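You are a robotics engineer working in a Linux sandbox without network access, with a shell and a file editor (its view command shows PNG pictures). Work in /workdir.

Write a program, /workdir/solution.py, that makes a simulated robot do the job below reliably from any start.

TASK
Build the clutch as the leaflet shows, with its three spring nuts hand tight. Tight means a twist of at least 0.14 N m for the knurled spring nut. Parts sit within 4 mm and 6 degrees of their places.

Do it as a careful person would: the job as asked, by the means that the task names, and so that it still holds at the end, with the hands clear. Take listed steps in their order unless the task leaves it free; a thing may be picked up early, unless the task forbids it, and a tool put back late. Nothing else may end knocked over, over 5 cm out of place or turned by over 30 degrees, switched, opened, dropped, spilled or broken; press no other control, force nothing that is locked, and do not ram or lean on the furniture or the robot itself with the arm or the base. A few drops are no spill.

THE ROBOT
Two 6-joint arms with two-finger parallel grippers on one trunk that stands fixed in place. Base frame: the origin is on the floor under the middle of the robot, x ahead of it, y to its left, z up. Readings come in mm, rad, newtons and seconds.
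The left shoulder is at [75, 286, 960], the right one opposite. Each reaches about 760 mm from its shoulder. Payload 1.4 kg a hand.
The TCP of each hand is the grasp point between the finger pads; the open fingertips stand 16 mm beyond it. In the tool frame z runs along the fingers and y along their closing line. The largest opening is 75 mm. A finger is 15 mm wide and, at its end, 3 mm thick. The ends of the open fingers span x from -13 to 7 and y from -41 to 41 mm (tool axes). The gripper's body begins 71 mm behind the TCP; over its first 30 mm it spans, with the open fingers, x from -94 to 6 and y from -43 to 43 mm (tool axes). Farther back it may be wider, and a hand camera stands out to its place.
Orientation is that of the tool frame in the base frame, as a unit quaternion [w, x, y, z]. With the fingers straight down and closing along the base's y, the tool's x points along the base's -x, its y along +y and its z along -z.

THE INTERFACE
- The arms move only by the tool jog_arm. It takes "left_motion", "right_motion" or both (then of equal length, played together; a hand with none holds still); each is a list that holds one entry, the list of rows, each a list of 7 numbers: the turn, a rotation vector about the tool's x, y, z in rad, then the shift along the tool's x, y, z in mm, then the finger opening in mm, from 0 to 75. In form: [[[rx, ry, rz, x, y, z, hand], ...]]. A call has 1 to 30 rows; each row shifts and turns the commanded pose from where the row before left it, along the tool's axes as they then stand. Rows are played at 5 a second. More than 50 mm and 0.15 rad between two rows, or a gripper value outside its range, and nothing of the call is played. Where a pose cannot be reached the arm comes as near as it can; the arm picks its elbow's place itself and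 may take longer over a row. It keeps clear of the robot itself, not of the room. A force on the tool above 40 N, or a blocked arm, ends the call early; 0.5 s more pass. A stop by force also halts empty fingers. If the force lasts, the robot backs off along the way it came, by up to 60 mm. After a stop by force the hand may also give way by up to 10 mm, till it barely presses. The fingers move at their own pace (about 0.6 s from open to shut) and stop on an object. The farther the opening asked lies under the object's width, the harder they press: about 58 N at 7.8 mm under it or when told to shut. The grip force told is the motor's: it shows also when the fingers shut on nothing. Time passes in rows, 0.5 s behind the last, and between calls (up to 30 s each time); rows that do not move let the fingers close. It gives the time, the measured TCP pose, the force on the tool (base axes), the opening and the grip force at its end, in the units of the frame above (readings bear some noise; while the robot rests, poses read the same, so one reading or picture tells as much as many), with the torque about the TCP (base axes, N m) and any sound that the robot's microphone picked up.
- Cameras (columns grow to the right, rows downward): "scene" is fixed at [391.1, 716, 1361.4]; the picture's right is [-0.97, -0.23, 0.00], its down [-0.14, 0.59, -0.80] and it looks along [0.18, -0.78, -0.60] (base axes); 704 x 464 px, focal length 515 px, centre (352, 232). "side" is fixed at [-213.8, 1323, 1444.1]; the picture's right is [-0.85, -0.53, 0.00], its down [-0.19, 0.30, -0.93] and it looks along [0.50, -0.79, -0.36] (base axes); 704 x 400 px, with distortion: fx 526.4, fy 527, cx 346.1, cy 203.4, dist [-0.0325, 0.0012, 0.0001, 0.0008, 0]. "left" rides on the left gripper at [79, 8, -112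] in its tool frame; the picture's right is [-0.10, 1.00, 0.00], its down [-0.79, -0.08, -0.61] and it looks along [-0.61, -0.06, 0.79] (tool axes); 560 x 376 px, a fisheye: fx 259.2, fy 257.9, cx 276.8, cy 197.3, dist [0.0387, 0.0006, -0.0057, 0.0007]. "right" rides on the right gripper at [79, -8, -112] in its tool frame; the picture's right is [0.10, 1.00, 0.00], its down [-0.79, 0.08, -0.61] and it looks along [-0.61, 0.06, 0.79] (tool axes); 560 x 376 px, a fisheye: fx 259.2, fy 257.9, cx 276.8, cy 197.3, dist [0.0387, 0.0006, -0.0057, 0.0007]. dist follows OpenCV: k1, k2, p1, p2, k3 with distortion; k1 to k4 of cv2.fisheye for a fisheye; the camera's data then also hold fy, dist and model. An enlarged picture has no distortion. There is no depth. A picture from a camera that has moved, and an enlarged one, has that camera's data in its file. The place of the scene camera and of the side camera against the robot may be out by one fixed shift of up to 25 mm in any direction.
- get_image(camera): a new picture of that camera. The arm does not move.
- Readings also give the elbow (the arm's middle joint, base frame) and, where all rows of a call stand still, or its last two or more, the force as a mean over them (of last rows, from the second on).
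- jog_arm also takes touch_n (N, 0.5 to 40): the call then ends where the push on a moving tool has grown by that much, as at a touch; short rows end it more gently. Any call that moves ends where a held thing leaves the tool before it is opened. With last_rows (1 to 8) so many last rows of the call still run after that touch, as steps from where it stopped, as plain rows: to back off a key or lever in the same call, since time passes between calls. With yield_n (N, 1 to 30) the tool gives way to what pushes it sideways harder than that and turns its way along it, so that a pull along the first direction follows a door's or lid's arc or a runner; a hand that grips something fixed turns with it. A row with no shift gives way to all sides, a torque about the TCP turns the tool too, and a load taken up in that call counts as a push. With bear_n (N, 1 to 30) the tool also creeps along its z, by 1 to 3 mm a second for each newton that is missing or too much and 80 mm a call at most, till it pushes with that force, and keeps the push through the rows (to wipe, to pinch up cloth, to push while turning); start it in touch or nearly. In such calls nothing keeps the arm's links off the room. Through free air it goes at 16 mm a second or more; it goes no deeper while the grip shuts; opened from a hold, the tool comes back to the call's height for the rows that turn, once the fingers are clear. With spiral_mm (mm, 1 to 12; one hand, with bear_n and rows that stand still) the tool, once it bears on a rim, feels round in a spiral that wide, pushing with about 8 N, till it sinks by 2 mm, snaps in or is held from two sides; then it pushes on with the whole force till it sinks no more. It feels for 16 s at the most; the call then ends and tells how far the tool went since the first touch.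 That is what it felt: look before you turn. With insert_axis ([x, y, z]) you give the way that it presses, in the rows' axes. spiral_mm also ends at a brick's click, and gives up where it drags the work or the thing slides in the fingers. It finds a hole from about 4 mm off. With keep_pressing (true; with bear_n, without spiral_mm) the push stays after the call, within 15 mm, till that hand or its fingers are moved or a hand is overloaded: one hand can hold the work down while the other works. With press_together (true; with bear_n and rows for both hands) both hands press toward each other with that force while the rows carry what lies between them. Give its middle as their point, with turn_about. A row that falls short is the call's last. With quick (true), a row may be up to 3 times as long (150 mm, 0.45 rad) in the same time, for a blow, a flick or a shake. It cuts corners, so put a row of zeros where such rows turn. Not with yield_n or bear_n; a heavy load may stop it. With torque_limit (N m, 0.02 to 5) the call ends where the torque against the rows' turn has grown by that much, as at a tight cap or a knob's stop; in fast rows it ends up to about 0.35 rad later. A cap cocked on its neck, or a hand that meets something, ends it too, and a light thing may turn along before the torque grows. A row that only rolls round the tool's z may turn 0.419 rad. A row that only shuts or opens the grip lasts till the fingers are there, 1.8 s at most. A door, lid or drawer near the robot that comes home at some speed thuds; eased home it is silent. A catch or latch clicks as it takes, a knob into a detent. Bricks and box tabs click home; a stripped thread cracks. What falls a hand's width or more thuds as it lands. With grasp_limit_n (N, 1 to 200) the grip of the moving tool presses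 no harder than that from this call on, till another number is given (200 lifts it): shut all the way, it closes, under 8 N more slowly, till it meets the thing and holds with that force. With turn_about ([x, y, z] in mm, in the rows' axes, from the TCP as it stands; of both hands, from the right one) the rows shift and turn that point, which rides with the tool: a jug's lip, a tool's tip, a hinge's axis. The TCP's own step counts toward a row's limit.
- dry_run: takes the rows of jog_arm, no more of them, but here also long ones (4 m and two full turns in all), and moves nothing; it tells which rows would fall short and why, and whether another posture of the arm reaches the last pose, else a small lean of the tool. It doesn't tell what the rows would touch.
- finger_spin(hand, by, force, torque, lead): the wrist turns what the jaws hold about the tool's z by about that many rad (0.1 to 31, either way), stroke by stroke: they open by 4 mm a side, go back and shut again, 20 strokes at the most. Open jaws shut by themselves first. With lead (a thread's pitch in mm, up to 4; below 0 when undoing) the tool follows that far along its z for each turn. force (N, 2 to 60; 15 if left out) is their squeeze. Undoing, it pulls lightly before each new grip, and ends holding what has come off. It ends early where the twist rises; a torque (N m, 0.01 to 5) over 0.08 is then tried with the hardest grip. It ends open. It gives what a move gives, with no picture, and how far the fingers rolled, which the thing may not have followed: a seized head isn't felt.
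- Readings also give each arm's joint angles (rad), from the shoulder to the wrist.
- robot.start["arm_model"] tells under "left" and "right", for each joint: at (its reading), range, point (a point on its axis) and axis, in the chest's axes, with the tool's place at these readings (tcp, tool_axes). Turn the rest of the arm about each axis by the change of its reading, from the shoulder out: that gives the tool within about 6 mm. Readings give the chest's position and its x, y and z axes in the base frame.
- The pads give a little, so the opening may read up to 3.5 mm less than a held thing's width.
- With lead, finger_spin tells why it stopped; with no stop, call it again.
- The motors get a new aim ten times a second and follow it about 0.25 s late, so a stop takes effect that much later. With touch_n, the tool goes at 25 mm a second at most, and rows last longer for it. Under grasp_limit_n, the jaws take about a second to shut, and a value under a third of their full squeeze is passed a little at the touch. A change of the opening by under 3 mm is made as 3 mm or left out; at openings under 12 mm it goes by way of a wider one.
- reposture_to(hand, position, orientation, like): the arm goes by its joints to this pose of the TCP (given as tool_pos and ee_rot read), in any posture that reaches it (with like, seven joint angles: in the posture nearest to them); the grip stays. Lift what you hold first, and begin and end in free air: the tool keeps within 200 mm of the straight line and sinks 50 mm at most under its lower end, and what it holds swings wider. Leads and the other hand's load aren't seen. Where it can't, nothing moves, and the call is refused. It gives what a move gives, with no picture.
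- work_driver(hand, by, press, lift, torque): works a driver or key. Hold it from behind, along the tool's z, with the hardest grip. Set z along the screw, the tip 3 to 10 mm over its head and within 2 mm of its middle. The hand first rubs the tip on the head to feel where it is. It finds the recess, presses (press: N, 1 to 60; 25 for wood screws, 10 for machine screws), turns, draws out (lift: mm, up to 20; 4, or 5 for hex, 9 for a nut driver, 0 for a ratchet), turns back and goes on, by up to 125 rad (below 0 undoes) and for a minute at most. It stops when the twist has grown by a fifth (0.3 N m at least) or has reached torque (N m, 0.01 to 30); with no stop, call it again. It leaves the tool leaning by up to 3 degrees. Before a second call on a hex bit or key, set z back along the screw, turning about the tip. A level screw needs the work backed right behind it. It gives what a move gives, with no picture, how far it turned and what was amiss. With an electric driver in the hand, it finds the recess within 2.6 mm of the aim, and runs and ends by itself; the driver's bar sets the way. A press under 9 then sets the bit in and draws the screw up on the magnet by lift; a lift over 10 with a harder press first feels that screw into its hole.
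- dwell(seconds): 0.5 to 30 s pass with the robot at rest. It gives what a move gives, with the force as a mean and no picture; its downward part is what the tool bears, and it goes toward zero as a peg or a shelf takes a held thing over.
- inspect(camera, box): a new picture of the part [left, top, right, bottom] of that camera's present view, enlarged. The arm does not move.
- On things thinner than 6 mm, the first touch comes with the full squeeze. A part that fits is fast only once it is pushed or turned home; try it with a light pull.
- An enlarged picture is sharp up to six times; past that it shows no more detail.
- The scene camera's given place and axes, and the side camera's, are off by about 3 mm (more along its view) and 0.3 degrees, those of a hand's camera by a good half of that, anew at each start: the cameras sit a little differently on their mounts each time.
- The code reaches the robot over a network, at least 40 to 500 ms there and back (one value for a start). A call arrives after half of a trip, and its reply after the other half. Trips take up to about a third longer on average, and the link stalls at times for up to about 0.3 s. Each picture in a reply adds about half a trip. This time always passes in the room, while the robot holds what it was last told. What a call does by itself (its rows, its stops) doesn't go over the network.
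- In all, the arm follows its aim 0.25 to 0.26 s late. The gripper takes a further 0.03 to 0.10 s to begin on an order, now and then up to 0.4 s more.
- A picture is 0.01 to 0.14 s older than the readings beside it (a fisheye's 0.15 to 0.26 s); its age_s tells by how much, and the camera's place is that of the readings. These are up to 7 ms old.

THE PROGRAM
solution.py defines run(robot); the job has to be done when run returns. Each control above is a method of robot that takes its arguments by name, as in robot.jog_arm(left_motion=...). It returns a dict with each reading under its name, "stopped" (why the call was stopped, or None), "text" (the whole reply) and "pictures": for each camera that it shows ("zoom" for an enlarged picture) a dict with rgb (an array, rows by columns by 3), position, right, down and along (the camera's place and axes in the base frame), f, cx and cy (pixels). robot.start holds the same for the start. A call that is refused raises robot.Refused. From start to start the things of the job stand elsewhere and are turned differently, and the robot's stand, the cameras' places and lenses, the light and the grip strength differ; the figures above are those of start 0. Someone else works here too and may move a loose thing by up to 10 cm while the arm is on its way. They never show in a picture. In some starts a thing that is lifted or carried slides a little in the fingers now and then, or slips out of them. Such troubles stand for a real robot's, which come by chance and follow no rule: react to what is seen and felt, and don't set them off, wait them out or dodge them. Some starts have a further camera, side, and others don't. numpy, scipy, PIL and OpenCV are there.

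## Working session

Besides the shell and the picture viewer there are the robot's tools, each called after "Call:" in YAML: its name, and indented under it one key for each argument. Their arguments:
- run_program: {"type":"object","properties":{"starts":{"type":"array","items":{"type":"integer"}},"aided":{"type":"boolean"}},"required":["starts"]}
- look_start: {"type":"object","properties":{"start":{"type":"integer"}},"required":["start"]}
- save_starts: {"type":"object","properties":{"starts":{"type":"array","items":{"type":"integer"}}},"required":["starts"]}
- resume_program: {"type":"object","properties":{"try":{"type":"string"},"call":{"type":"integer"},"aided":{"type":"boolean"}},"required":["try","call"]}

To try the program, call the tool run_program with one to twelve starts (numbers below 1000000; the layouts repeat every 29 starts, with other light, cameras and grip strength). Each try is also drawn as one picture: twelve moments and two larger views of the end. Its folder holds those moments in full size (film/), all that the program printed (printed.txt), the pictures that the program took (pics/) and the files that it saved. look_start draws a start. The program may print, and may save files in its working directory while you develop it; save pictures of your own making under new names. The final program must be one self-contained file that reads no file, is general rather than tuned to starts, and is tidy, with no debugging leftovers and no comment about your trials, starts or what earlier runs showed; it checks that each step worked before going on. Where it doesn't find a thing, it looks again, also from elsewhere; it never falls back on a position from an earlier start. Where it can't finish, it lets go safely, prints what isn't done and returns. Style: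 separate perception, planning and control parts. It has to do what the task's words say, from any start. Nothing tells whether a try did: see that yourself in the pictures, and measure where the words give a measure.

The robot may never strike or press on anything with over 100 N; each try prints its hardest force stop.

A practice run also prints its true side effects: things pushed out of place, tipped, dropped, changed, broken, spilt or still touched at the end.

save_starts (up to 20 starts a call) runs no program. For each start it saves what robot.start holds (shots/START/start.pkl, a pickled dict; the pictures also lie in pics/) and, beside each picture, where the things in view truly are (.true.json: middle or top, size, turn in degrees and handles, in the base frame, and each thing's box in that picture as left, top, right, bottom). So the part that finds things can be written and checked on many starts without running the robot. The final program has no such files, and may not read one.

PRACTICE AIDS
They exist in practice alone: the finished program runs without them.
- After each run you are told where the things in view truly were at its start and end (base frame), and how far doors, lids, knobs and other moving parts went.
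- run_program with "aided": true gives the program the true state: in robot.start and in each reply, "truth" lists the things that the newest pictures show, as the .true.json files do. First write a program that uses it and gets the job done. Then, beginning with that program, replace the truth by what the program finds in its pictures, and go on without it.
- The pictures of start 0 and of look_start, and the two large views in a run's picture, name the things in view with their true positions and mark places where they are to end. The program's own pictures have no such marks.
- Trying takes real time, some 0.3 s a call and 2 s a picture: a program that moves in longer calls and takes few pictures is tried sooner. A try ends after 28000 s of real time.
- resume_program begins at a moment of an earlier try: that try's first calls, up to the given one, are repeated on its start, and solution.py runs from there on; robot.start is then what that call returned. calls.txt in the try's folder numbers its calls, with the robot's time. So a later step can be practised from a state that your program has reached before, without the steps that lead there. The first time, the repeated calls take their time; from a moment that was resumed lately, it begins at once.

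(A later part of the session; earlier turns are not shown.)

Call:
run_program:
  starts: [1452,1455,1456,1460,1461,1463,1464,1467,1469,1470,1473,1475]

```text
start 1452: the program ran to its end; ended at 1963 s after 1162 calls; force stops 0; side effects: none; picture: runs/033_start1452/film.png
truly, at the start (base frame, mm): clutch basket middle [558.0, -1.0, 786.0], turned -74.0 degrees; friction plate middle [475.0, 190.0, 760.0], turned -89.0 degrees; steel plate middle [473.0, 340.0, 759.0], turned -89.0 degrees; friction plate middle [623.0, 342.0, 760.0], turned -89.0 degrees; steel plate middle [625.0, 192.0, 759.0], turned -89.0 degrees; friction plate middle [620.0, -190.0, 760.0], turned -90.0 degrees; clutch lifter middle [522.0, -347.0, 759.0], turned -39.0 degrees; pressure plate middle [620.0, -340.0, 770.0], turned -90.0 degrees; spring cup middle [414.0, -184.0, 760.0], turned -64.0 degrees; clutch spring middle [457.0, -175.0, 765.0], turned 125.0 degrees; spring cup middle [499.0, -215.0, 760.0], turned -157.0 degrees; clutch spring middle [433.0, -389.0, 765.0], turned 91.0 degrees; spring cup middle [533.0, -390.0, 760.0], turned 154.0 degrees; clutch spring middle [533.0, -278.0, 765.0], turned -80.0 degrees; knurled spring nut middle [416.0, -128.0, 755.0], turned 31.0 degrees; knurled spring nut middle [406.0, -355.0, 755.0], turned -61.0 degrees
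truly, at the end (base frame, mm): clutch basket middle [558.0, -1.0, 786.0], turned -74.0 degrees; friction plate middle [557.0, -2.0, 788.0], turned -75.0 degrees; steel plate middle [559.0, -1.0, 786.0], turned 166.0 degrees; friction plate middle [559.0, -1.0, 783.0], turned -164.0 degrees; steel plate middle [557.0, -1.0, 791.0], turned -62.0 degrees; friction plate middle [557.0, -2.0, 793.0], turned -120.0 degrees; clutch lifter middle [557.0, -2.0, 794.0], turned 47.0 degrees; pressure plate middle [557.0, -1.0, 807.0], turned -74.0 degrees; spring cup middle [580.0, 6.0, 800.0], turned -56.0 degrees; clutch spring middle [580.0, 7.0, 806.0], turned 126.0 degrees; spring cup middle [540.0, 16.0, 799.0], turned -161.0 degrees; clutch spring middle [538.0, 16.0, 806.0], turned 113.0 degrees; spring cup middle [551.0, -25.0, 799.0], turned -165.0 degrees; clutch spring middle [551.0, -25.0, 806.0], turned -52.0 degrees; knurled spring nut middle [552.0, -24.0, 828.0], turned -79.0 degrees; knurled spring nut middle [541.0, 16.0, 828.0], turned -112.0 degrees

start 1455: the program ran to its end; ended at 1812 s after 1144 calls; force stops 0; side effects: none; picture: runs/033_start1455/film.png
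truly, at the start (base frame, mm): clutch basket middle [528.0, 3.0, 786.0], turned -20.0 degrees; friction plate middle [470.0, 190.0, 760.0], turned -90.0 degrees; steel plate middle [470.0, 340.0, 759.0], turned -90.0 degrees; friction plate middle [620.0, 340.0, 760.0], turned -90.0 degrees; steel plate middle [620.0, 190.0, 759.0], turned -90.0 degrees; friction plate middle [620.0, -190.0, 760.0], turned -90.0 degrees; clutch lifter middle [414.0, -355.0, 759.0], turned 50.0 degrees; pressure plate middle [599.0, -369.0, 766.0], turned 92.0 degrees; spring cup middle [372.0, -269.0, 751.0], turned 82.0 degrees; clutch spring middle [474.0, -177.0, 765.0], turned 12.0 degrees; spring cup middle [509.0, -343.0, 760.0], turned 61.0 degrees; clutch spring middle [430.0, -390.0, 765.0], turned 154.0 degrees; spring cup middle [513.0, -270.0, 760.0], turned 127.0 degrees; clutch spring middle [468.0, -331.0, 765.0], turned 176.0 degrees; knurled spring nut middle [423.0, -129.0, 755.0], turned -78.0 degrees; knurled spring nut middle [490.0, -221.0, 755.0], turned 47.0 degrees
truly, at the end (base frame, mm): clutch basket middle [528.0, 3.0, 786.0], turned -20.0 degrees; friction plate middle [529.0, 2.0, 788.0], turned -20.0 degrees; steel plate middle [528.0, 3.0, 786.0], turned 147.0 degrees; friction plate middle [529.0, 3.0, 783.0], turned -155.0 degrees; steel plate middle [528.0, 2.0, 791.0], turned -44.0 degrees; friction plate middle [528.0, 2.0, 793.0], turned -110.0 degrees; clutch lifter middle [528.0, 3.0, 794.0], turned 70.0 degrees; pressure plate middle [527.0, 2.0, 807.0], turned 99.0 degrees; spring cup middle [543.0, -16.0, 799.0], turned -3.0 degrees; clutch spring middle [535.0, 26.0, 806.0], turned 38.0 degrees; spring cup middle [504.0, -2.0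, 799.0], turned 99.0 degrees; clutch spring middle [543.0, -17.0, 806.0], turned -164.0 degrees; spring cup middle [536.0, 25.0, 799.0], turned 165.0 degrees; clutch spring middle [503.0, -3.0, 806.0], turned -138.0 degrees; knurled spring nut middle [536.0, 25.0, 828.0], turned -110.0 degrees; knurled spring nut middle [504.0, -1.0, 828.0], turned -63.0 degrees

start 1456: the program ran to its end; ended at 2613 s after 1227 calls; force stops 0; side effects: none; picture: runs/033_start1456/film.png
truly, at the start (base frame, mm): clutch basket middle [550.0, 50.0, 786.0], turned -90.0 degrees; friction plate middle [463.0, 227.0, 760.0], turned -89.0 degrees; steel plate middle [460.0, 377.0, 759.0], turned -89.0 degrees; friction plate middle [610.0, 379.0, 760.0], turned -89.0 degrees; steel plate middle [613.0, 229.0, 759.0], turned -89.0 degrees; friction plate middle [620.0, -140.0, 760.0], turned -90.0 degrees; clutch lifter middle [410.0, -326.0, 759.0], turned -21.0 degrees; pressure plate middle [654.0, -346.0, 763.0], turned -36.0 degrees; spring cup middle [522.0, -44.0, 751.0], turned 0.0 degrees; clutch spring middle [453.0, -142.0, 765.0], turned 168.0 degrees; spring cup middle [507.0, -342.0, 760.0], turned -7.0 degrees; clutch spring middle [404.0, -279.0, 765.0], turned -62.0 degrees; spring cup middle [517.0, -271.0, 760.0], turned -4.0 degrees; clutch spring middle [502.0, -306.0, 765.0], turned 87.0 degrees; knurled spring nut middle [430.0, -81.0, 755.0], turned 22.0 degrees; knurled spring nut middle [548.0, -321.0, 755.0], turned -49.0 degrees
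truly, at the end (base frame, mm): clutch basket middle [550.0, 50.0, 786.0], turned -90.0 degrees; friction plate middle [549.0, 50.0, 788.0], turned -45.0 degrees; steel plate middle [549.0, 49.0, 786.0], turned -164.0 degrees; friction plate middle [551.0, 50.0, 783.0], turned 180.0 degrees; steel plate middle [549.0, 50.0, 791.0], turned -42.0 degrees; friction plate middle [549.0, 50.0, 793.0], turned -90.0 degrees; clutch lifter middle [550.0, 50.0, 794.0], turned 42.0 degrees; pressure plate middle [550.0, 49.0, 807.0], turned 30.0 degrees; spring cup middle [538.0, 29.0, 799.0], turned -27.0 degrees; clutch spring middle [573.0, 51.0, 806.0], turned 178.0 degrees; spring cup middle [537.0, 71.0, 799.0], turned 52.0 degrees; clutch spring middle [537.0, 70.0, 806.0], turned -36.0 degrees; spring cup middle [573.0, 50.0, 800.0], turned 15.0 degrees; clutch spring middle [539.0, 29.0, 806.0], turned 95.0 degrees; knurled spring nut middle [574.0, 50.0, 829.0], turned 36.0 degrees; knurled spring nut middle [538.0, 29.0, 828.0], turned -128.0 degrees

start 1460: the program ran to its end; ended at 2081 s after 1169 calls; force stops 0; side effects: none; picture: runs/033_start1460/film.png
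truly, at the start (base frame, mm): clutch basket middle [600.0, -50.0, 786.0], turned -90.0 degrees; friction plate middle [517.0, 140.0, 760.0], turned -92.0 degrees; steel plate middle [521.0, 290.0, 759.0], turned -92.0 degrees; friction plate middle [671.0, 285.0, 760.0], turned -92.0 degrees; steel plate middle [667.0, 135.0, 759.0], turned -92.0 degrees; friction plate middle [670.0, -240.0, 760.0], turned -90.0 degrees; clutch lifter middle [532.0, -299.0, 759.0], turned 79.0 degrees; pressure plate middle [670.0, -390.0, 770.0], turned -90.0 degrees; spring cup middle [555.0, -144.0, 751.0], turned -8.0 degrees; clutch spring middle [447.0, -162.0, 756.0], turned 10.0 degrees; spring cup middle [574.0, -253.0, 760.0], turned 162.0 degrees; clutch spring middle [589.0, -382.0, 765.0], turned -66.0 degrees; spring cup middle [571.0, -322.0, 760.0], turned 118.0 degrees; clutch spring middle [468.0, -430.0, 765.0], turned 114.0 degrees; knurled spring nut middle [480.0, -215.0, 755.0], turned -90.0 degrees; knurled spring nut middle [468.0, -302.0, 755.0], turned 178.0 degrees
truly, at the end (base frame, mm): clutch basket middle [600.0, -50.0, 786.0], turned -90.0 degrees; friction plate middle [600.0, -51.0, 788.0], turned -135.0 degrees; steel plate middle [600.0, -52.0, 786.0], turned -175.0 degrees; friction plate middle [599.0, -50.0, 783.0], turned -45.0 degrees; steel plate middle [599.0, -51.0, 791.0], turned -66.0 degrees; friction plate middle [599.0, -51.0, 793.0], turned -90.0 degrees; clutch lifter middle [600.0, -50.0, 794.0], turned 138.0 degrees; pressure plate middle [599.0, -50.0, 807.0], turned -91.0 degrees; spring cup middle [587.0, -72.0, 799.0], turned -108.0 degrees; clutch spring middle [623.0, -50.0, 806.0], turned -16.0 degrees; spring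 cup middle [623.0, -50.0, 800.0], turned 179.0 degrees; clutch spring middle [587.0, -30.0, 806.0], turned -43.0 degrees; spring cup middle [587.0, -30.0, 799.0], turned 114.0 degrees; clutch spring middle [587.0, -72.0, 806.0], turned 157.0 degrees; knurled spring nut middle [624.0, -50.0, 829.0], turned -128.0 degrees; knurled spring nut middle [588.0, -71.0, 828.0], turned 48.0 degrees

start 1461: the program ran to its end; ended at 2370 s after 1495 calls; force stops 0; side effects: none; picture: runs/033_start1461/film.png
truly, at the start (base frame, mm): clutch basket middle [595.0, 13.0, 786.0], turned 7.0 degrees; friction plate middle [516.0, 196.0, 760.0], turned -89.0 degrees; steel plate middle [513.0, 346.0, 759.0], turned -89.0 degrees; friction plate middle [663.0, 349.0, 760.0], turned -89.0 degrees; steel plate middle [666.0, 199.0, 759.0], turned -89.0 degrees; friction plate middle [670.0, -190.0, 760.0], turned -90.0 degrees; clutch lifter middle [536.0, -337.0, 759.0], turned -173.0 degrees; pressure plate middle [672.0, -358.0, 770.0], turned -136.0 degrees; spring cup middle [560.0, -165.0, 760.0], turned -90.0 degrees; clutch spring middle [480.0, -133.0, 765.0], turned -96.0 degrees; spring cup middle [532.0, -218.0, 760.0], turned -146.0 degrees; clutch spring middle [504.0, -258.0, 765.0], turned 99.0 degrees; spring cup middle [560.0, -285.0, 760.0], turned -90.0 degrees; clutch spring middle [560.0, -385.0, 765.0], turned -3.0 degrees; knurled spring nut middle [439.0, -373.0, 750.0], turned 71.0 degrees; knurled spring nut middle [478.0, -328.0, 755.0], turned 7.0 degrees
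truly, at the end (base frame, mm): clutch basket middle [595.0, 13.0, 786.0], turned 7.0 degrees; friction plate middle [595.0, 12.0, 788.0], turned -38.0 degrees; steel plate middle [596.0, 12.0, 786.0], turned -173.0 degrees; friction plate middle [595.0, 13.0, 783.0], turned -173.0 degrees; steel plate middle [595.0, 12.0, 791.0], turned -41.0 degrees; friction plate middle [594.0, 13.0, 793.0], turned -128.0 degrees; clutch lifter middle [595.0, 12.0, 794.0], turned -128.0 degrees; pressure plate middle [594.0, 12.0, 807.0], turned -114.0 degrees; spring cup middle [591.0, 36.0, 800.0], turned -54.0 degrees; clutch spring middle [590.0, 36.0, 806.0], turned -108.0 degrees; spring cup middle [575.0, -1.0, 800.0], turned -130.0 degrees; clutch spring middle [574.0, -2.0, 806.0], turned 120.0 degrees; spring cup middle [617.0, 3.0, 799.0], turned -74.0 degrees; clutch spring middle [617.0, 4.0, 806.0], turned 23.0 degrees; knurled spring nut middle [617.0, 3.0, 828.0], turned -153.0 degrees; knurled spring nut middle [576.0, -2.0, 828.0], turned -15.0 degrees

start 1463: the program ran to its end; ended at 1904 s after 1183 calls; force stops 0; side effects: none; picture: runs/033_start1463/film.png
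truly, at the start (base frame, mm): clutch basket middle [551.0, -44.0, 786.0], turned -14.0 degrees; friction plate middle [470.0, 140.0, 760.0], turned -90.0 degrees; steel plate middle [470.0, 290.0, 759.0], turned -90.0 degrees; friction plate middle [620.0, 290.0, 760.0], turned -90.0 degrees; steel plate middle [620.0, 140.0, 759.0], turned -90.0 degrees; friction plate middle [619.0, -240.0, 760.0], turned -88.0 degrees; clutch lifter middle [446.0, -399.0, 759.0], turned -72.0 degrees; pressure plate middle [624.0, -365.0, 770.0], turned -18.0 degrees; spring cup middle [430.0, -158.0, 751.0], turned -21.0 degrees; clutch spring middle [468.0, -221.0, 765.0], turned -88.0 degrees; spring cup middle [527.0, -259.0, 760.0], turned 108.0 degrees; clutch spring middle [525.0, -321.0, 765.0], turned -69.0 degrees; spring cup middle [461.0, -442.0, 760.0], turned -138.0 degrees; clutch spring middle [527.0, -423.0, 765.0], turned 49.0 degrees; knurled spring nut middle [503.0, -192.0, 755.0], turned 6.0 degrees; knurled spring nut middle [478.0, -358.0, 755.0], turned 76.0 degrees
truly, at the end (base frame, mm): clutch basket middle [551.0, -44.0, 786.0], turned -14.0 degrees; friction plate middle [552.0, -44.0, 788.0], turned -148.0 degrees; steel plate middle [551.0, -44.0, 786.0], turned 166.0 degrees; friction plate middle [550.0, -45.0, 783.0], turned 166.0 degrees; steel plate middle [551.0, -44.0, 791.0], turned -62.0 degrees; friction plate middle [552.0, -46.0, 793.0], turned -149.0 degrees; clutch lifter middle [550.0, -45.0, 794.0], turned -45.0 degrees; pressure plate middle [551.0, -45.0, 807.0], turned -13.0 degrees; spring cup middle [569.0, -62.0, 799.0], turned -164.0 degrees; clutch spring middle [555.0, -21.0, 806.0], turned -75.0 degrees; spring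 cup middle [556.0, -21.0, 800.0], turned 131.0 degrees; clutch spring middle [527.0, -52.0, 806.0], turned -35.0 degrees; spring cup middle [528.0, -52.0, 799.0], turned -107.0 degrees; clutch spring middle [569.0, -61.0, 806.0], turned -116.0 degrees; knurled spring nut middle [557.0, -21.0, 829.0], turned 9.0 degrees; knurled spring nut middle [568.0, -61.0, 828.0], turned 20.0 degrees

start 1464: the program ran to its end; ended at 2080 s after 1224 calls; force stops 0; side effects: none; picture: runs/033_start1464/film.png
truly, at the start (base frame, mm): clutch basket middle [531.0, 114.0, 786.0], turned -176.0 degrees; friction plate middle [470.0, 290.0, 760.0], turned -90.0 degrees; steel plate middle [470.0, 440.0, 759.0], turned -90.0 degrees; friction plate middle [620.0, 440.0, 760.0], turned -90.0 degrees; steel plate middle [620.0, 290.0, 759.0], turned -90.0 degrees; friction plate middle [620.0, -70.0, 760.0], turned -83.0 degrees; clutch lifter middle [440.0, -170.0, 759.0], turned 56.0 degrees; pressure plate middle [652.0, -224.0, 770.0], turned -20.0 degrees; spring cup middle [476.0, -46.0, 760.0], turned 178.0 degrees; clutch spring middle [404.0, -29.0, 765.0], turned -156.0 degrees; spring cup middle [441.0, -226.0, 760.0], turned 38.0 degrees; clutch spring middle [527.0, -138.0, 765.0], turned 175.0 degrees; spring cup middle [544.0, -286.0, 760.0], turned -23.0 degrees; clutch spring middle [529.0, -103.0, 765.0], turned -84.0 degrees; knurled spring nut middle [404.0, -89.0, 755.0], turned 26.0 degrees; knurled spring nut middle [490.0, -168.0, 755.0], turned -161.0 degrees
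truly, at the end (base frame, mm): clutch basket middle [531.0, 114.0, 786.0], turned -176.0 degrees; friction plate middle [531.0, 115.0, 788.0], turned -41.0 degrees; steel plate middle [531.0, 115.0, 786.0], turned 172.0 degrees; friction plate middle [532.0, 115.0, 783.0], turned -176.0 degrees; steel plate middle [531.0, 114.0, 791.0], turned -56.0 degrees; friction plate middle [531.0, 115.0, 793.0], turned -86.0 degrees; clutch lifter middle [532.0, 114.0, 794.0], turned 86.0 degrees; pressure plate middle [531.0, 115.0, 807.0], turned 63.0 degrees; spring cup middle [533.0, 90.0, 800.0], turned 168.0 degrees; clutch spring middle [534.0, 91.0, 806.0], turned -120.0 degrees; spring cup middle [551.0, 128.0, 800.0], turned 60.0 degrees; clutch spring middle [552.0, 129.0, 806.0], turned -175.0 degrees; spring cup middle [509.0, 126.0, 799.0], turned -5.0 degrees; clutch spring middle [509.0, 126.0, 806.0], turned -72.0 degrees; knurled spring nut middle [533.0, 90.0, 829.0], turned 39.0 degrees; knurled spring nut middle [551.0, 128.0, 828.0], turned 173.0 degrees

start 1467: the program ran to its end; ended at 1935 s after 1206 calls; force stops 0; side effects: none; picture: runs/033_start1467/film.png
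truly, at the start (base frame, mm): clutch basket middle [624.0, 0.0, 786.0], turned -94.0 degrees; friction plate middle [520.0, 190.0, 760.0], turned -90.0 degrees; steel plate middle [520.0, 340.0, 759.0], turned -90.0 degrees; friction plate middle [670.0, 340.0, 760.0], turned -90.0 degrees; steel plate middle [670.0, 190.0, 759.0], turned -90.0 degrees; friction plate middle [670.0, -190.0, 760.0], turned -90.0 degrees; clutch lifter middle [569.0, -396.0, 759.0], turned 164.0 degrees; pressure plate middle [670.0, -340.0, 770.0], turned -90.0 degrees; spring cup middle [560.0, -165.0, 760.0], turned -90.0 degrees; clutch spring middle [451.0, -148.0, 765.0], turned -122.0 degrees; spring cup middle [502.0, -312.0, 760.0], turned 78.0 degrees; clutch spring middle [489.0, -219.0, 765.0], turned -143.0 degrees; spring cup middle [565.0, -317.0, 760.0], turned 6.0 degrees; clutch spring middle [502.0, -357.0, 765.0], turned 139.0 degrees; knurled spring nut middle [536.0, -111.0, 749.0], turned 179.0 degrees; knurled spring nut middle [464.0, -353.0, 755.0], turned -82.0 degrees
truly, at the end (base frame, mm): clutch basket middle [624.0, 0.0, 786.0], turned -95.0 degrees; friction plate middle [624.0, -1.0, 788.0], turned -50.0 degrees; steel plate middle [623.0, 0.0, 786.0], turned 158.0 degrees; friction plate middle [624.0, 0.0, 783.0], turned 176.0 degrees; steel plate middle [624.0, 0.0, 791.0], turned -46.0 degrees; friction plate middle [624.0, 0.0, 793.0], turned -49.0 degrees; clutch lifter middle [624.0, 0.0, 794.0], turned -131.0 degrees; pressure plate middle [624.0, -1.0, 807.0], turned -94.0 degrees; spring cup middle [648.0, -1.0, 800.0], turned -85.0 degrees; clutch spring middle [648.0, 0.0, 806.0], turned -81.0 degrees; spring cup middle [614.0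, 22.0, 800.0], turned 129.0 degrees; clutch spring middle [614.0, 21.0, 806.0], turned -127.0 degrees; spring cup middle [610.0, -20.0, 799.0], turned 30.0 degrees; clutch spring middle [610.0, -21.0, 806.0], turned 173.0 degrees; knurled spring nut middle [610.0, -20.0, 828.0], turned -90.0 degrees; knurled spring nut middle [614.0, 21.0, 828.0], turned -112.0 degrees

start 1469: the program ran to its end; ended at 2275 s after 1149 calls; force stops 0; side effects: none; picture: runs/033_start1469/film.png
truly, at the start (base frame, mm): clutch basket middle [560.0, -118.0, 786.0], turned -176.0 degrees; friction plate middle [395.0, 61.0, 760.0], turned -88.0 degrees; steel plate middle [389.0, 211.0, 759.0], turned -88.0 degrees; friction plate middle [539.0, 217.0, 760.0], turned -88.0 degrees; steel plate middle [545.0, 67.0, 759.0], turned -88.0 degrees; friction plate middle [552.0, -295.0, 760.0], turned -91.0 degrees; clutch lifter middle [423.0, -497.0, 759.0], turned 136.0 degrees; pressure plate middle [540.0, -469.0, 768.0], turned 5.0 degrees; spring cup middle [400.0, -210.0, 751.0], turned -159.0 degrees; clutch spring middle [429.0, -263.0, 765.0], turned 168.0 degrees; spring cup middle [361.0, -429.0, 760.0], turned 130.0 degrees; clutch spring middle [403.0, -425.0, 765.0], turned -74.0 degrees; spring cup middle [415.0, -338.0, 760.0], turned 60.0 degrees; clutch spring middle [401.0, -387.0, 765.0], turned -91.0 degrees; knurled spring nut middle [363.0, -267.0, 755.0], turned -91.0 degrees; knurled spring nut middle [359.0, -309.0, 755.0], turned 95.0 degrees
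truly, at the end (base frame, mm): clutch basket middle [560.0, -118.0, 786.0], turned -176.0 degrees; friction plate middle [560.0, -118.0, 788.0], turned -131.0 degrees; steel plate middle [560.0, -118.0, 786.0], turned -152.0 degrees; friction plate middle [561.0, -119.0, 783.0], turned -41.0 degrees; steel plate middle [560.0, -119.0, 791.0], turned -140.0 degrees; friction plate middle [561.0, -118.0, 793.0], turned -131.0 degrees; clutch lifter middle [560.0, -119.0, 794.0], turned 140.0 degrees; pressure plate middle [560.0, -118.0, 807.0], turned 64.0 degrees; spring cup middle [562.0, -142.0, 800.0], turned -116.0 degrees; clutch spring middle [563.0, -142.0, 806.0], turned 159.0 degrees; spring cup middle [538.0, -108.0, 799.0], turned 161.0 degrees; clutch spring middle [538.0, -107.0, 806.0], turned -44.0 degrees; spring cup middle [580.0, -104.0, 799.0], turned 94.0 degrees; clutch spring middle [580.0, -104.0, 806.0], turned -33.0 degrees; knurled spring nut middle [562.0, -142.0, 829.0], turned -100.0 degrees; knurled spring nut middle [580.0, -105.0, 828.0], turned 84.0 degrees

start 1470: the program ran to its end; ended at 782 s after 593 calls; force stops 0; side effects: none; picture: runs/033_start1470/film.png
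truly, at the start (base frame, mm): clutch basket middle [595.0, 60.0, 786.0], turned -81.0 degrees; friction plate middle [470.0, 240.0, 760.0], turned -90.0 degrees; steel plate middle [470.0, 390.0, 759.0], turned -90.0 degrees; friction plate middle [620.0, 390.0, 760.0], turned -90.0 degrees; steel plate middle [620.0, 240.0, 759.0], turned -90.0 degrees; friction plate middle [620.0, -140.0, 760.0], turned -90.0 degrees; clutch lifter middle [443.0, -303.0, 759.0], turned 59.0 degrees; pressure plate middle [625.0, -316.0, 770.0], turned -165.0 degrees; spring cup middle [444.0, -43.0, 751.0], turned -179.0 degrees; clutch spring middle [376.0, -219.0, 748.0], turned -88.0 degrees; spring cup middle [489.0, -192.0, 760.0], turned 43.0 degrees; clutch spring middle [516.0, -306.0, 765.0], turned 31.0 degrees; spring cup middle [510.0, -235.0, 760.0], turned -90.0 degrees; clutch spring middle [468.0, -249.0, 765.0], turned 22.0 degrees; knurled spring nut middle [503.0, -59.0, 749.0], turned -180.0 degrees; knurled spring nut middle [430.0, -175.0, 755.0], turned -90.0 degrees
truly, at the end (base frame, mm): clutch basket middle [595.0, 60.0, 786.0], turned -81.0 degrees; friction plate middle [595.0, 60.0, 789.0], turned -35.0 degrees; steel plate middle [595.0, 60.0, 786.0], turned -174.0 degrees; friction plate middle [595.0, 60.0, 784.0], turned -171.0 degrees; steel plate middle [595.0, 61.0, 791.0], turned -126.0 degrees; friction plate middle [596.0, 60.0, 794.0], turned -171.0 degrees; clutch lifter middle [443.0, -303.0, 759.0], turned 59.0 degrees; pressure plate middle [625.0, -316.0, 770.0], turned -165.0 degrees; spring cup middle [444.0, -43.0, 751.0], turned -179.0 degrees; clutch spring middle [376.0, -219.0, 748.0], turned -88.0 degrees; spring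 cup middle [489.0, -192.0, 760.0], turned 43.0 degrees; clutch spring middle [516.0, -306.0, 765.0], turned 31.0 degrees; spring cup middle [510.0, -235.0, 760.0], turned -90.0 degrees; clutch spring middle [468.0, -249.0, 765.0], turned 22.0 degrees; knurled spring nut middle [503.0, -59.0, 749.0], turned -180.0 degrees; knurled spring nut middle [430.0, -175.0, 755.0], turned -90.0 degrees
Not done, as the clutch lifter could not be fitted. Not fitted: 1 x clutch lifter, 1 x pressure plate, 3 x spring cup, 3 x clutch spring, 3 x knurled spring nut

start 1473: the program ran to its end; ended at 1983 s after 1138 calls; force stops 0; side effects: none; picture: runs/033_start1473/film.png
truly, at the start (base frame, mm): clutch basket middle [502.0, -14.0, 786.0], turned -84.0 degrees; friction plate middle [456.0, 166.0, 760.0], turned -87.0 degrees; steel plate middle [449.0, 316.0, 759.0], turned -87.0 degrees; friction plate middle [599.0, 323.0, 760.0], turned -87.0 degrees; steel plate middle [606.0, 173.0, 759.0], turned -87.0 degrees; friction plate middle [620.0, -190.0, 760.0], turned -90.0 degrees; clutch lifter middle [489.0, -395.0, 759.0], turned 152.0 degrees; pressure plate middle [620.0, -340.0, 770.0], turned -90.0 degrees; spring cup middle [525.0, -176.0, 760.0], turned -94.0 degrees; clutch spring middle [483.0, -130.0, 765.0], turned -177.0 degrees; spring cup middle [417.0, -282.0, 760.0], turned -156.0 degrees; clutch spring middle [469.0, -334.0, 765.0], turned 91.0 degrees; spring cup middle [471.0, -286.0, 760.0], turned 108.0 degrees; clutch spring middle [520.0, -344.0, 765.0], turned -110.0 degrees; knurled spring nut middle [430.0, -165.0, 755.0], turned -90.0 degrees; knurled spring nut middle [471.0, -240.0, 755.0], turned 131.0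 degrees
truly, at the end (base frame, mm): clutch basket middle [502.0, -14.0, 786.0], turned -84.0 degrees; friction plate middle [502.0, -16.0, 788.0], turned -84.0 degrees; steel plate middle [503.0, -15.0, 786.0], turned -84.0 degrees; friction plate middle [503.0, -15.0, 783.0], turned -175.0 degrees; steel plate middle [502.0, -15.0, 791.0], turned -47.0 degrees; friction plate middle [502.0, -16.0, 793.0], turned -130.0 degrees; clutch lifter middle [502.0, -15.0, 794.0], turned -132.0 degrees; pressure plate middle [503.0, -15.0, 807.0], turned -84.0 degrees; spring cup middle [526.0, -12.0, 800.0], turned -79.0 degrees; clutch spring middle [525.0, -12.0, 806.0], turned 170.0 degrees; spring cup middle [488.0, 5.0, 799.0], turned -104.0 degrees; clutch spring middle [487.0, 5.0, 806.0], turned 123.0 degrees; spring cup middle [493.0, -37.0, 799.0], turned 142.0 degrees; clutch spring middle [493.0, -38.0, 806.0], turned -80.0 degrees; knurled spring nut middle [493.0, -36.0, 828.0], turned -121.0 degrees; knurled spring nut middle [526.0, -12.0, 829.0], turned 90.0 degrees

start 1475: the program ran to its end; ended at 2608 s after 1676 calls; force stops 0; side effects: none; picture: runs/033_start1475/film.png
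truly, at the start (base frame, mm): clutch basket middle [648.0, -47.0, 786.0], turned 105.0 degrees; friction plate middle [520.0, 140.0, 760.0], turned -90.0 degrees; steel plate middle [520.0, 290.0, 759.0], turned -90.0 degrees; friction plate middle [670.0, 290.0, 760.0], turned -90.0 degrees; steel plate middle [670.0, 140.0, 759.0], turned -90.0 degrees; friction plate middle [670.0, -240.0, 760.0], turned -90.0 degrees; clutch lifter middle [520.0, -420.0, 759.0], turned -90.0 degrees; pressure plate middle [646.0, -361.0, 766.0], turned 177.0 degrees; spring cup middle [421.0, -318.0, 751.0], turned 95.0 degrees; clutch spring middle [511.0, -190.0, 765.0], turned 89.0 degrees; spring cup middle [476.0, -400.0, 760.0], turned -159.0 degrees; clutch spring middle [495.0, -268.0, 765.0], turned 141.0 degrees; spring cup middle [537.0, -296.0, 760.0], turned -32.0 degrees; clutch spring middle [520.0, -335.0, 765.0], turned -90.0 degrees; knurled spring nut middle [462.0, -231.0, 755.0], turned 178.0 degrees; knurled spring nut middle [536.0, -373.0, 755.0], turned 24.0 degrees
truly, at the end (base frame, mm): clutch basket middle [648.0, -47.0, 786.0], turned 105.0 degrees; friction plate middle [648.0, -46.0, 788.0], turned -120.0 degrees; steel plate middle [648.0, -46.0, 786.0], turned -27.0 degrees; friction plate middle [648.0, -47.0, 783.0], turned -74.0 degrees; steel plate middle [649.0, -48.0, 791.0], turned -63.0 degrees; friction plate middle [647.0, -47.0, 793.0], turned -120.0 degrees; clutch lifter middle [648.0, -47.0, 794.0], turned -149.0 degrees; pressure plate middle [648.0, -47.0, 807.0], turned -136.0 degrees; spring cup middle [654.0, -24.0, 799.0], turned -147.0 degrees; clutch spring middle [624.0, -54.0, 806.0], turned 96.0 degrees; spring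 cup middle [665.0, -64.0, 799.0], turned -144.0 degrees; clutch spring middle [664.0, -64.0, 806.0], turned -175.0 degrees; spring cup middle [625.0, -53.0, 800.0], turned -16.0 degrees; clutch spring middle [655.0, -23.0, 806.0], turned -55.0 degrees; knurled spring nut middle [665.0, -64.0, 828.0], turned 116.0 degrees; knurled spring nut middle [625.0, -53.0, 829.0], turned 14.0 degrees
```

```bash
cd /workdir && ls && ls runs | tail -15 && ls runs/033_start1470 | head -30 && cat runs/033_start1470/printed.txt | tail -20 && wc -l src/*.py
```

```text
L
S
T
__pycache__
bak
build.py
chk.py
dev.py
dev0.py
ed.py
g1.py
g2.py
g3.py
g4.py
g5.py
g6.py
g7.py
j1.py
kin.py
mont.py
pfit.py
pics
r1.py
runs
shots
solution.py
src
start0
t1.py
t2.py
t3.py
t4.py
t5.py
tmp
tr.py
vis0.py
032_start314
032_start316
032_start317
033_start1452
033_start1455
033_start1456
033_start1460
033_start1461
033_start1463
033_start1464
033_start1467
033_start1469
033_start1470
033_start1473
033_start1475
calls.txt
film
film.png
pics
printed.txt
solution.py
Not done, as the clutch lifter could not be fitted. Not fitted: 1 x clutch lifter, 1 x pressure plate, 3 x spring cup, 3 x clutch spring, 3 x knurled spring nut
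   113 src/a_geom.py
   492 src/b_shapes.py
   281 src/c_vision.py
   275 src/d_arm.py
   418 src/e_world.py
   350 src/f_plan.py
   325 src/g_control.py
   296 src/h_look.py
   281 src/i_work.py
   178 src/j_job.py
  3009 total
```

View /workdir/runs/033_start1470/film.png

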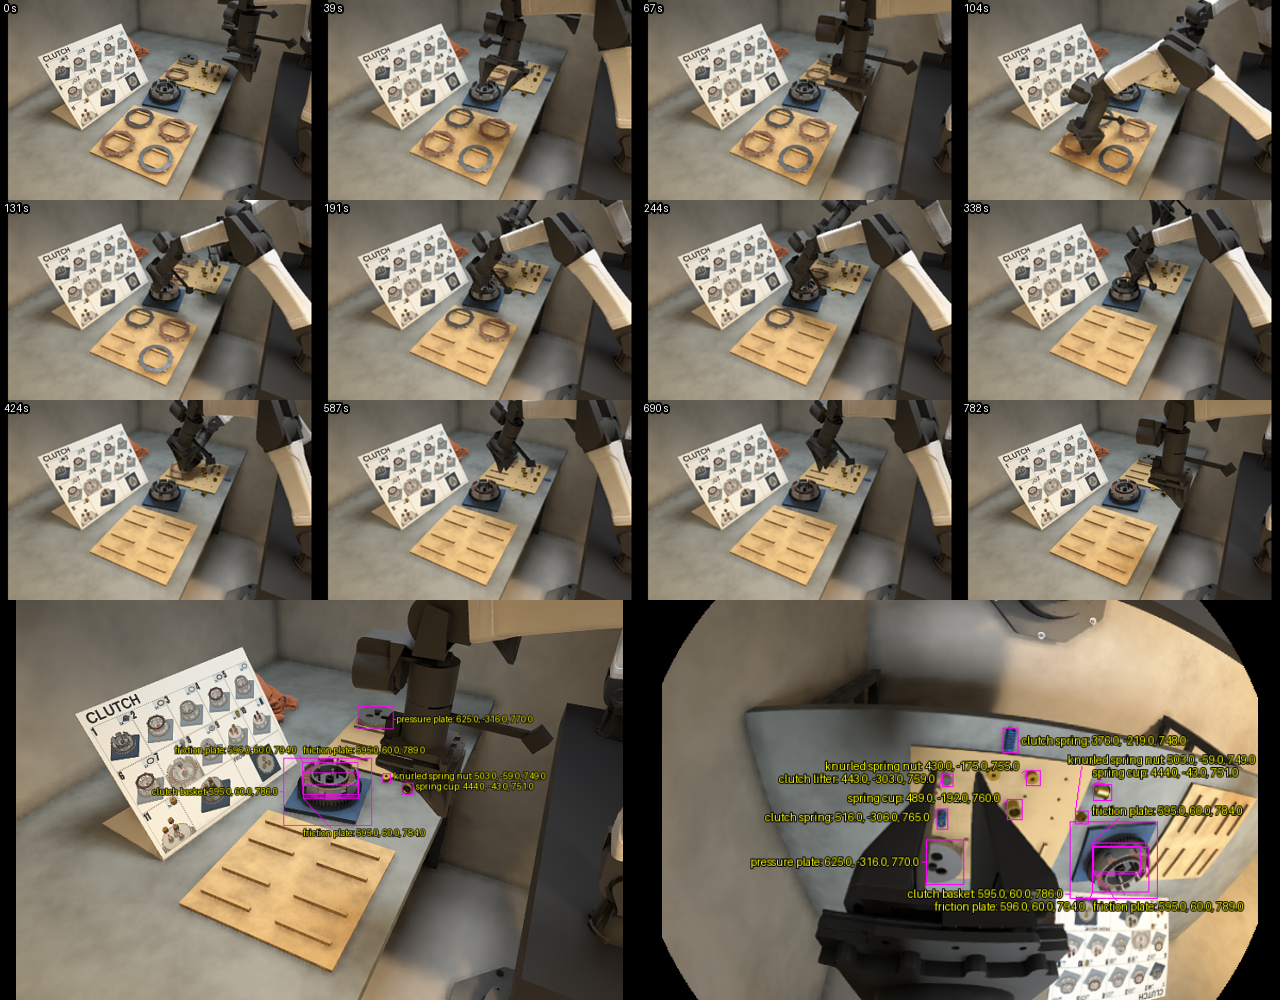

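```bash
cd /workdir && sed -n '1,5p' runs/033_start1470/calls.txt; tail -150 runs/033_start1470/calls.txt | cut -c1-110 | awk '{printf "%s | ", $0; if (NR%2==0) print ""}' | cut -c1-220; ls runs/033_start1470/pics | wc -l; ls runs/033_start1470/pics | tail -10
```

```text
1 0.2 s inspect
2 0.5 s inspect
3 0.7 s get_image
4 2.2 s inspect
5 4.8 s jog_arm
396 539.7 s inspect | 397 542.5 s jog_arm | 
398 542.5 s inspect | 399 542.9 s inspect | 
400 543.9 s reposture_to | 401 546.3 s jog_arm | 
402 549.8 s jog_arm | 403 550.9 s jog_arm | 
404 551.7 s jog_arm | 405 555.7 s jog_arm | 
406 555.8 s inspect | 407 558.4 s jog_arm | 
408 558.6 s inspect | 409 558.9 s inspect | 
410 560.0 s reposture_to | 411 562.4 s jog_arm | 
412 565.9 s jog_arm | 413 566.8 s jog_arm | 
414 567.6 s jog_arm | 415 571.6 s jog_arm | 
416 571.7 s inspect | 417 574.3 s jog_arm | 
418 574.4 s inspect | 419 574.7 s inspect | 
420 575.8 s reposture_to | 421 578.3 s jog_arm | 
422 581.8 s jog_arm | 423 582.6 s jog_arm | 
424 583.4 s jog_arm | 425 587.5 s jog_arm | 
426 587.5 s inspect | 427 590.1 s jog_arm | 
428 590.2 s inspect | 429 590.5 s inspect | 
430 591.6 s reposture_to | 431 594.0 s jog_arm | 
432 597.5 s jog_arm | 433 598.4 s jog_arm | 
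434 599.2 s jog_arm | 435 603.3 s jog_arm | 
436 603.3 s inspect | 437 606.0 s jog_arm | 
438 606.0 s inspect | 439 606.3 s inspect | 
440 607.4 s reposture_to | 441 609.8 s jog_arm | 
442 613.7 s jog_arm | 443 614.6 s jog_arm | 
444 615.4 s jog_arm | 445 619.4 s jog_arm | 
446 619.5 s inspect | 447 622.1 s jog_arm | 
448 622.2 s inspect | 449 622.5 s inspect | 
450 623.5 s reposture_to | 451 626.0 s jog_arm | 
452 629.7 s jog_arm | 453 630.5 s jog_arm | 
454 631.3 s jog_arm | 455 635.5 s jog_arm | 
456 635.5 s inspect | 457 638.2 s jog_arm | 
458 638.2 s inspect | 459 638.6 s inspect | 
460 639.7 s reposture_to | 461 642.1 s jog_arm | 
462 645.7 s jog_arm | 463 646.5 s jog_arm | 
464 647.3 s jog_arm | 465 651.3 s jog_arm | 
466 651.4 s inspect | 467 654.2 s jog_arm | 
468 654.2 s inspect | 469 654.6 s inspect | 
470 655.7 s reposture_to | 471 658.1 s jog_arm | 
472 661.6 s jog_arm | 473 662.5 s jog_arm | 
474 663.3 s jog_arm | 475 667.4 s jog_arm | 
476 667.4 s inspect | 477 670.1 s jog_arm | 
478 670.1 s inspect | 479 670.5 s inspect | 
480 671.6 s reposture_to | 481 674.0 s jog_arm | 
482 677.5 s jog_arm | 483 678.4 s jog_arm | 
484 679.3 s jog_arm | 485 683.3 s jog_arm | 
486 683.4 s inspect | 487 686.0 s jog_arm | 
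488 686.1 s inspect | 489 686.4 s inspect | 
490 687.5 s reposture_to | 491 689.9 s jog_arm | 
492 693.6 s jog_arm | 493 694.5 s jog_arm | 
494 695.3 s jog_arm | 495 699.4 s jog_arm | 
496 699.4 s inspect | 497 702.0 s jog_arm | 
498 702.1 s inspect | 499 702.5 s inspect | 
500 703.5 s reposture_to | 501 705.9 s jog_arm | 
502 709.5 s jog_arm | 503 710.3 s jog_arm | 
504 711.1 s jog_arm | 505 715.2 s jog_arm | 
506 715.2 s inspect | 507 717.9 s jog_arm | 
508 718.0 s inspect | 509 718.3 s inspect | 
510 719.4 s reposture_to | 511 721.8 s jog_arm | 
512 725.5 s jog_arm | 513 726.4 s jog_arm | 
514 727.2 s jog_arm | 515 731.2 s jog_arm | 
516 731.3 s inspect | 517 734.0 s jog_arm | 
518 734.0 s inspect | 519 734.4 s inspect | 
520 735.5 s reposture_to | 521 737.9 s jog_arm | 
522 741.5 s jog_arm | 523 742.3 s jog_arm | 
524 743.1 s jog_arm | 525 747.2 s jog_arm | 
526 747.2 s inspect | 527 750.1 s jog_arm | 
528 750.1 s inspect | 529 750.5 s inspect | 
530 751.5 s reposture_to | 531 753.9 s jog_arm | 
532 757.7 s jog_arm | 533 758.5 s jog_arm | 
534 759.3 s jog_arm | 535 763.4 s jog_arm | 
536 763.5 s inspect | 537 766.1 s jog_arm | 
538 766.1 s inspect | 539 766.5 s inspect | 
540 767.6 s reposture_to | 541 770.0 s jog_arm | 
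542 773.6 s jog_arm | 543 774.5 s jog_arm | 
544 775.5 s jog_arm | 545 781.8 s jog_arm | 
400
619_zoom.json
619_zoom.png
620_zoom.json
620_zoom.png
630_zoom.json
630_zoom.png
633_zoom.json
633_zoom.png
634_zoom.json
634_zoom.png
```

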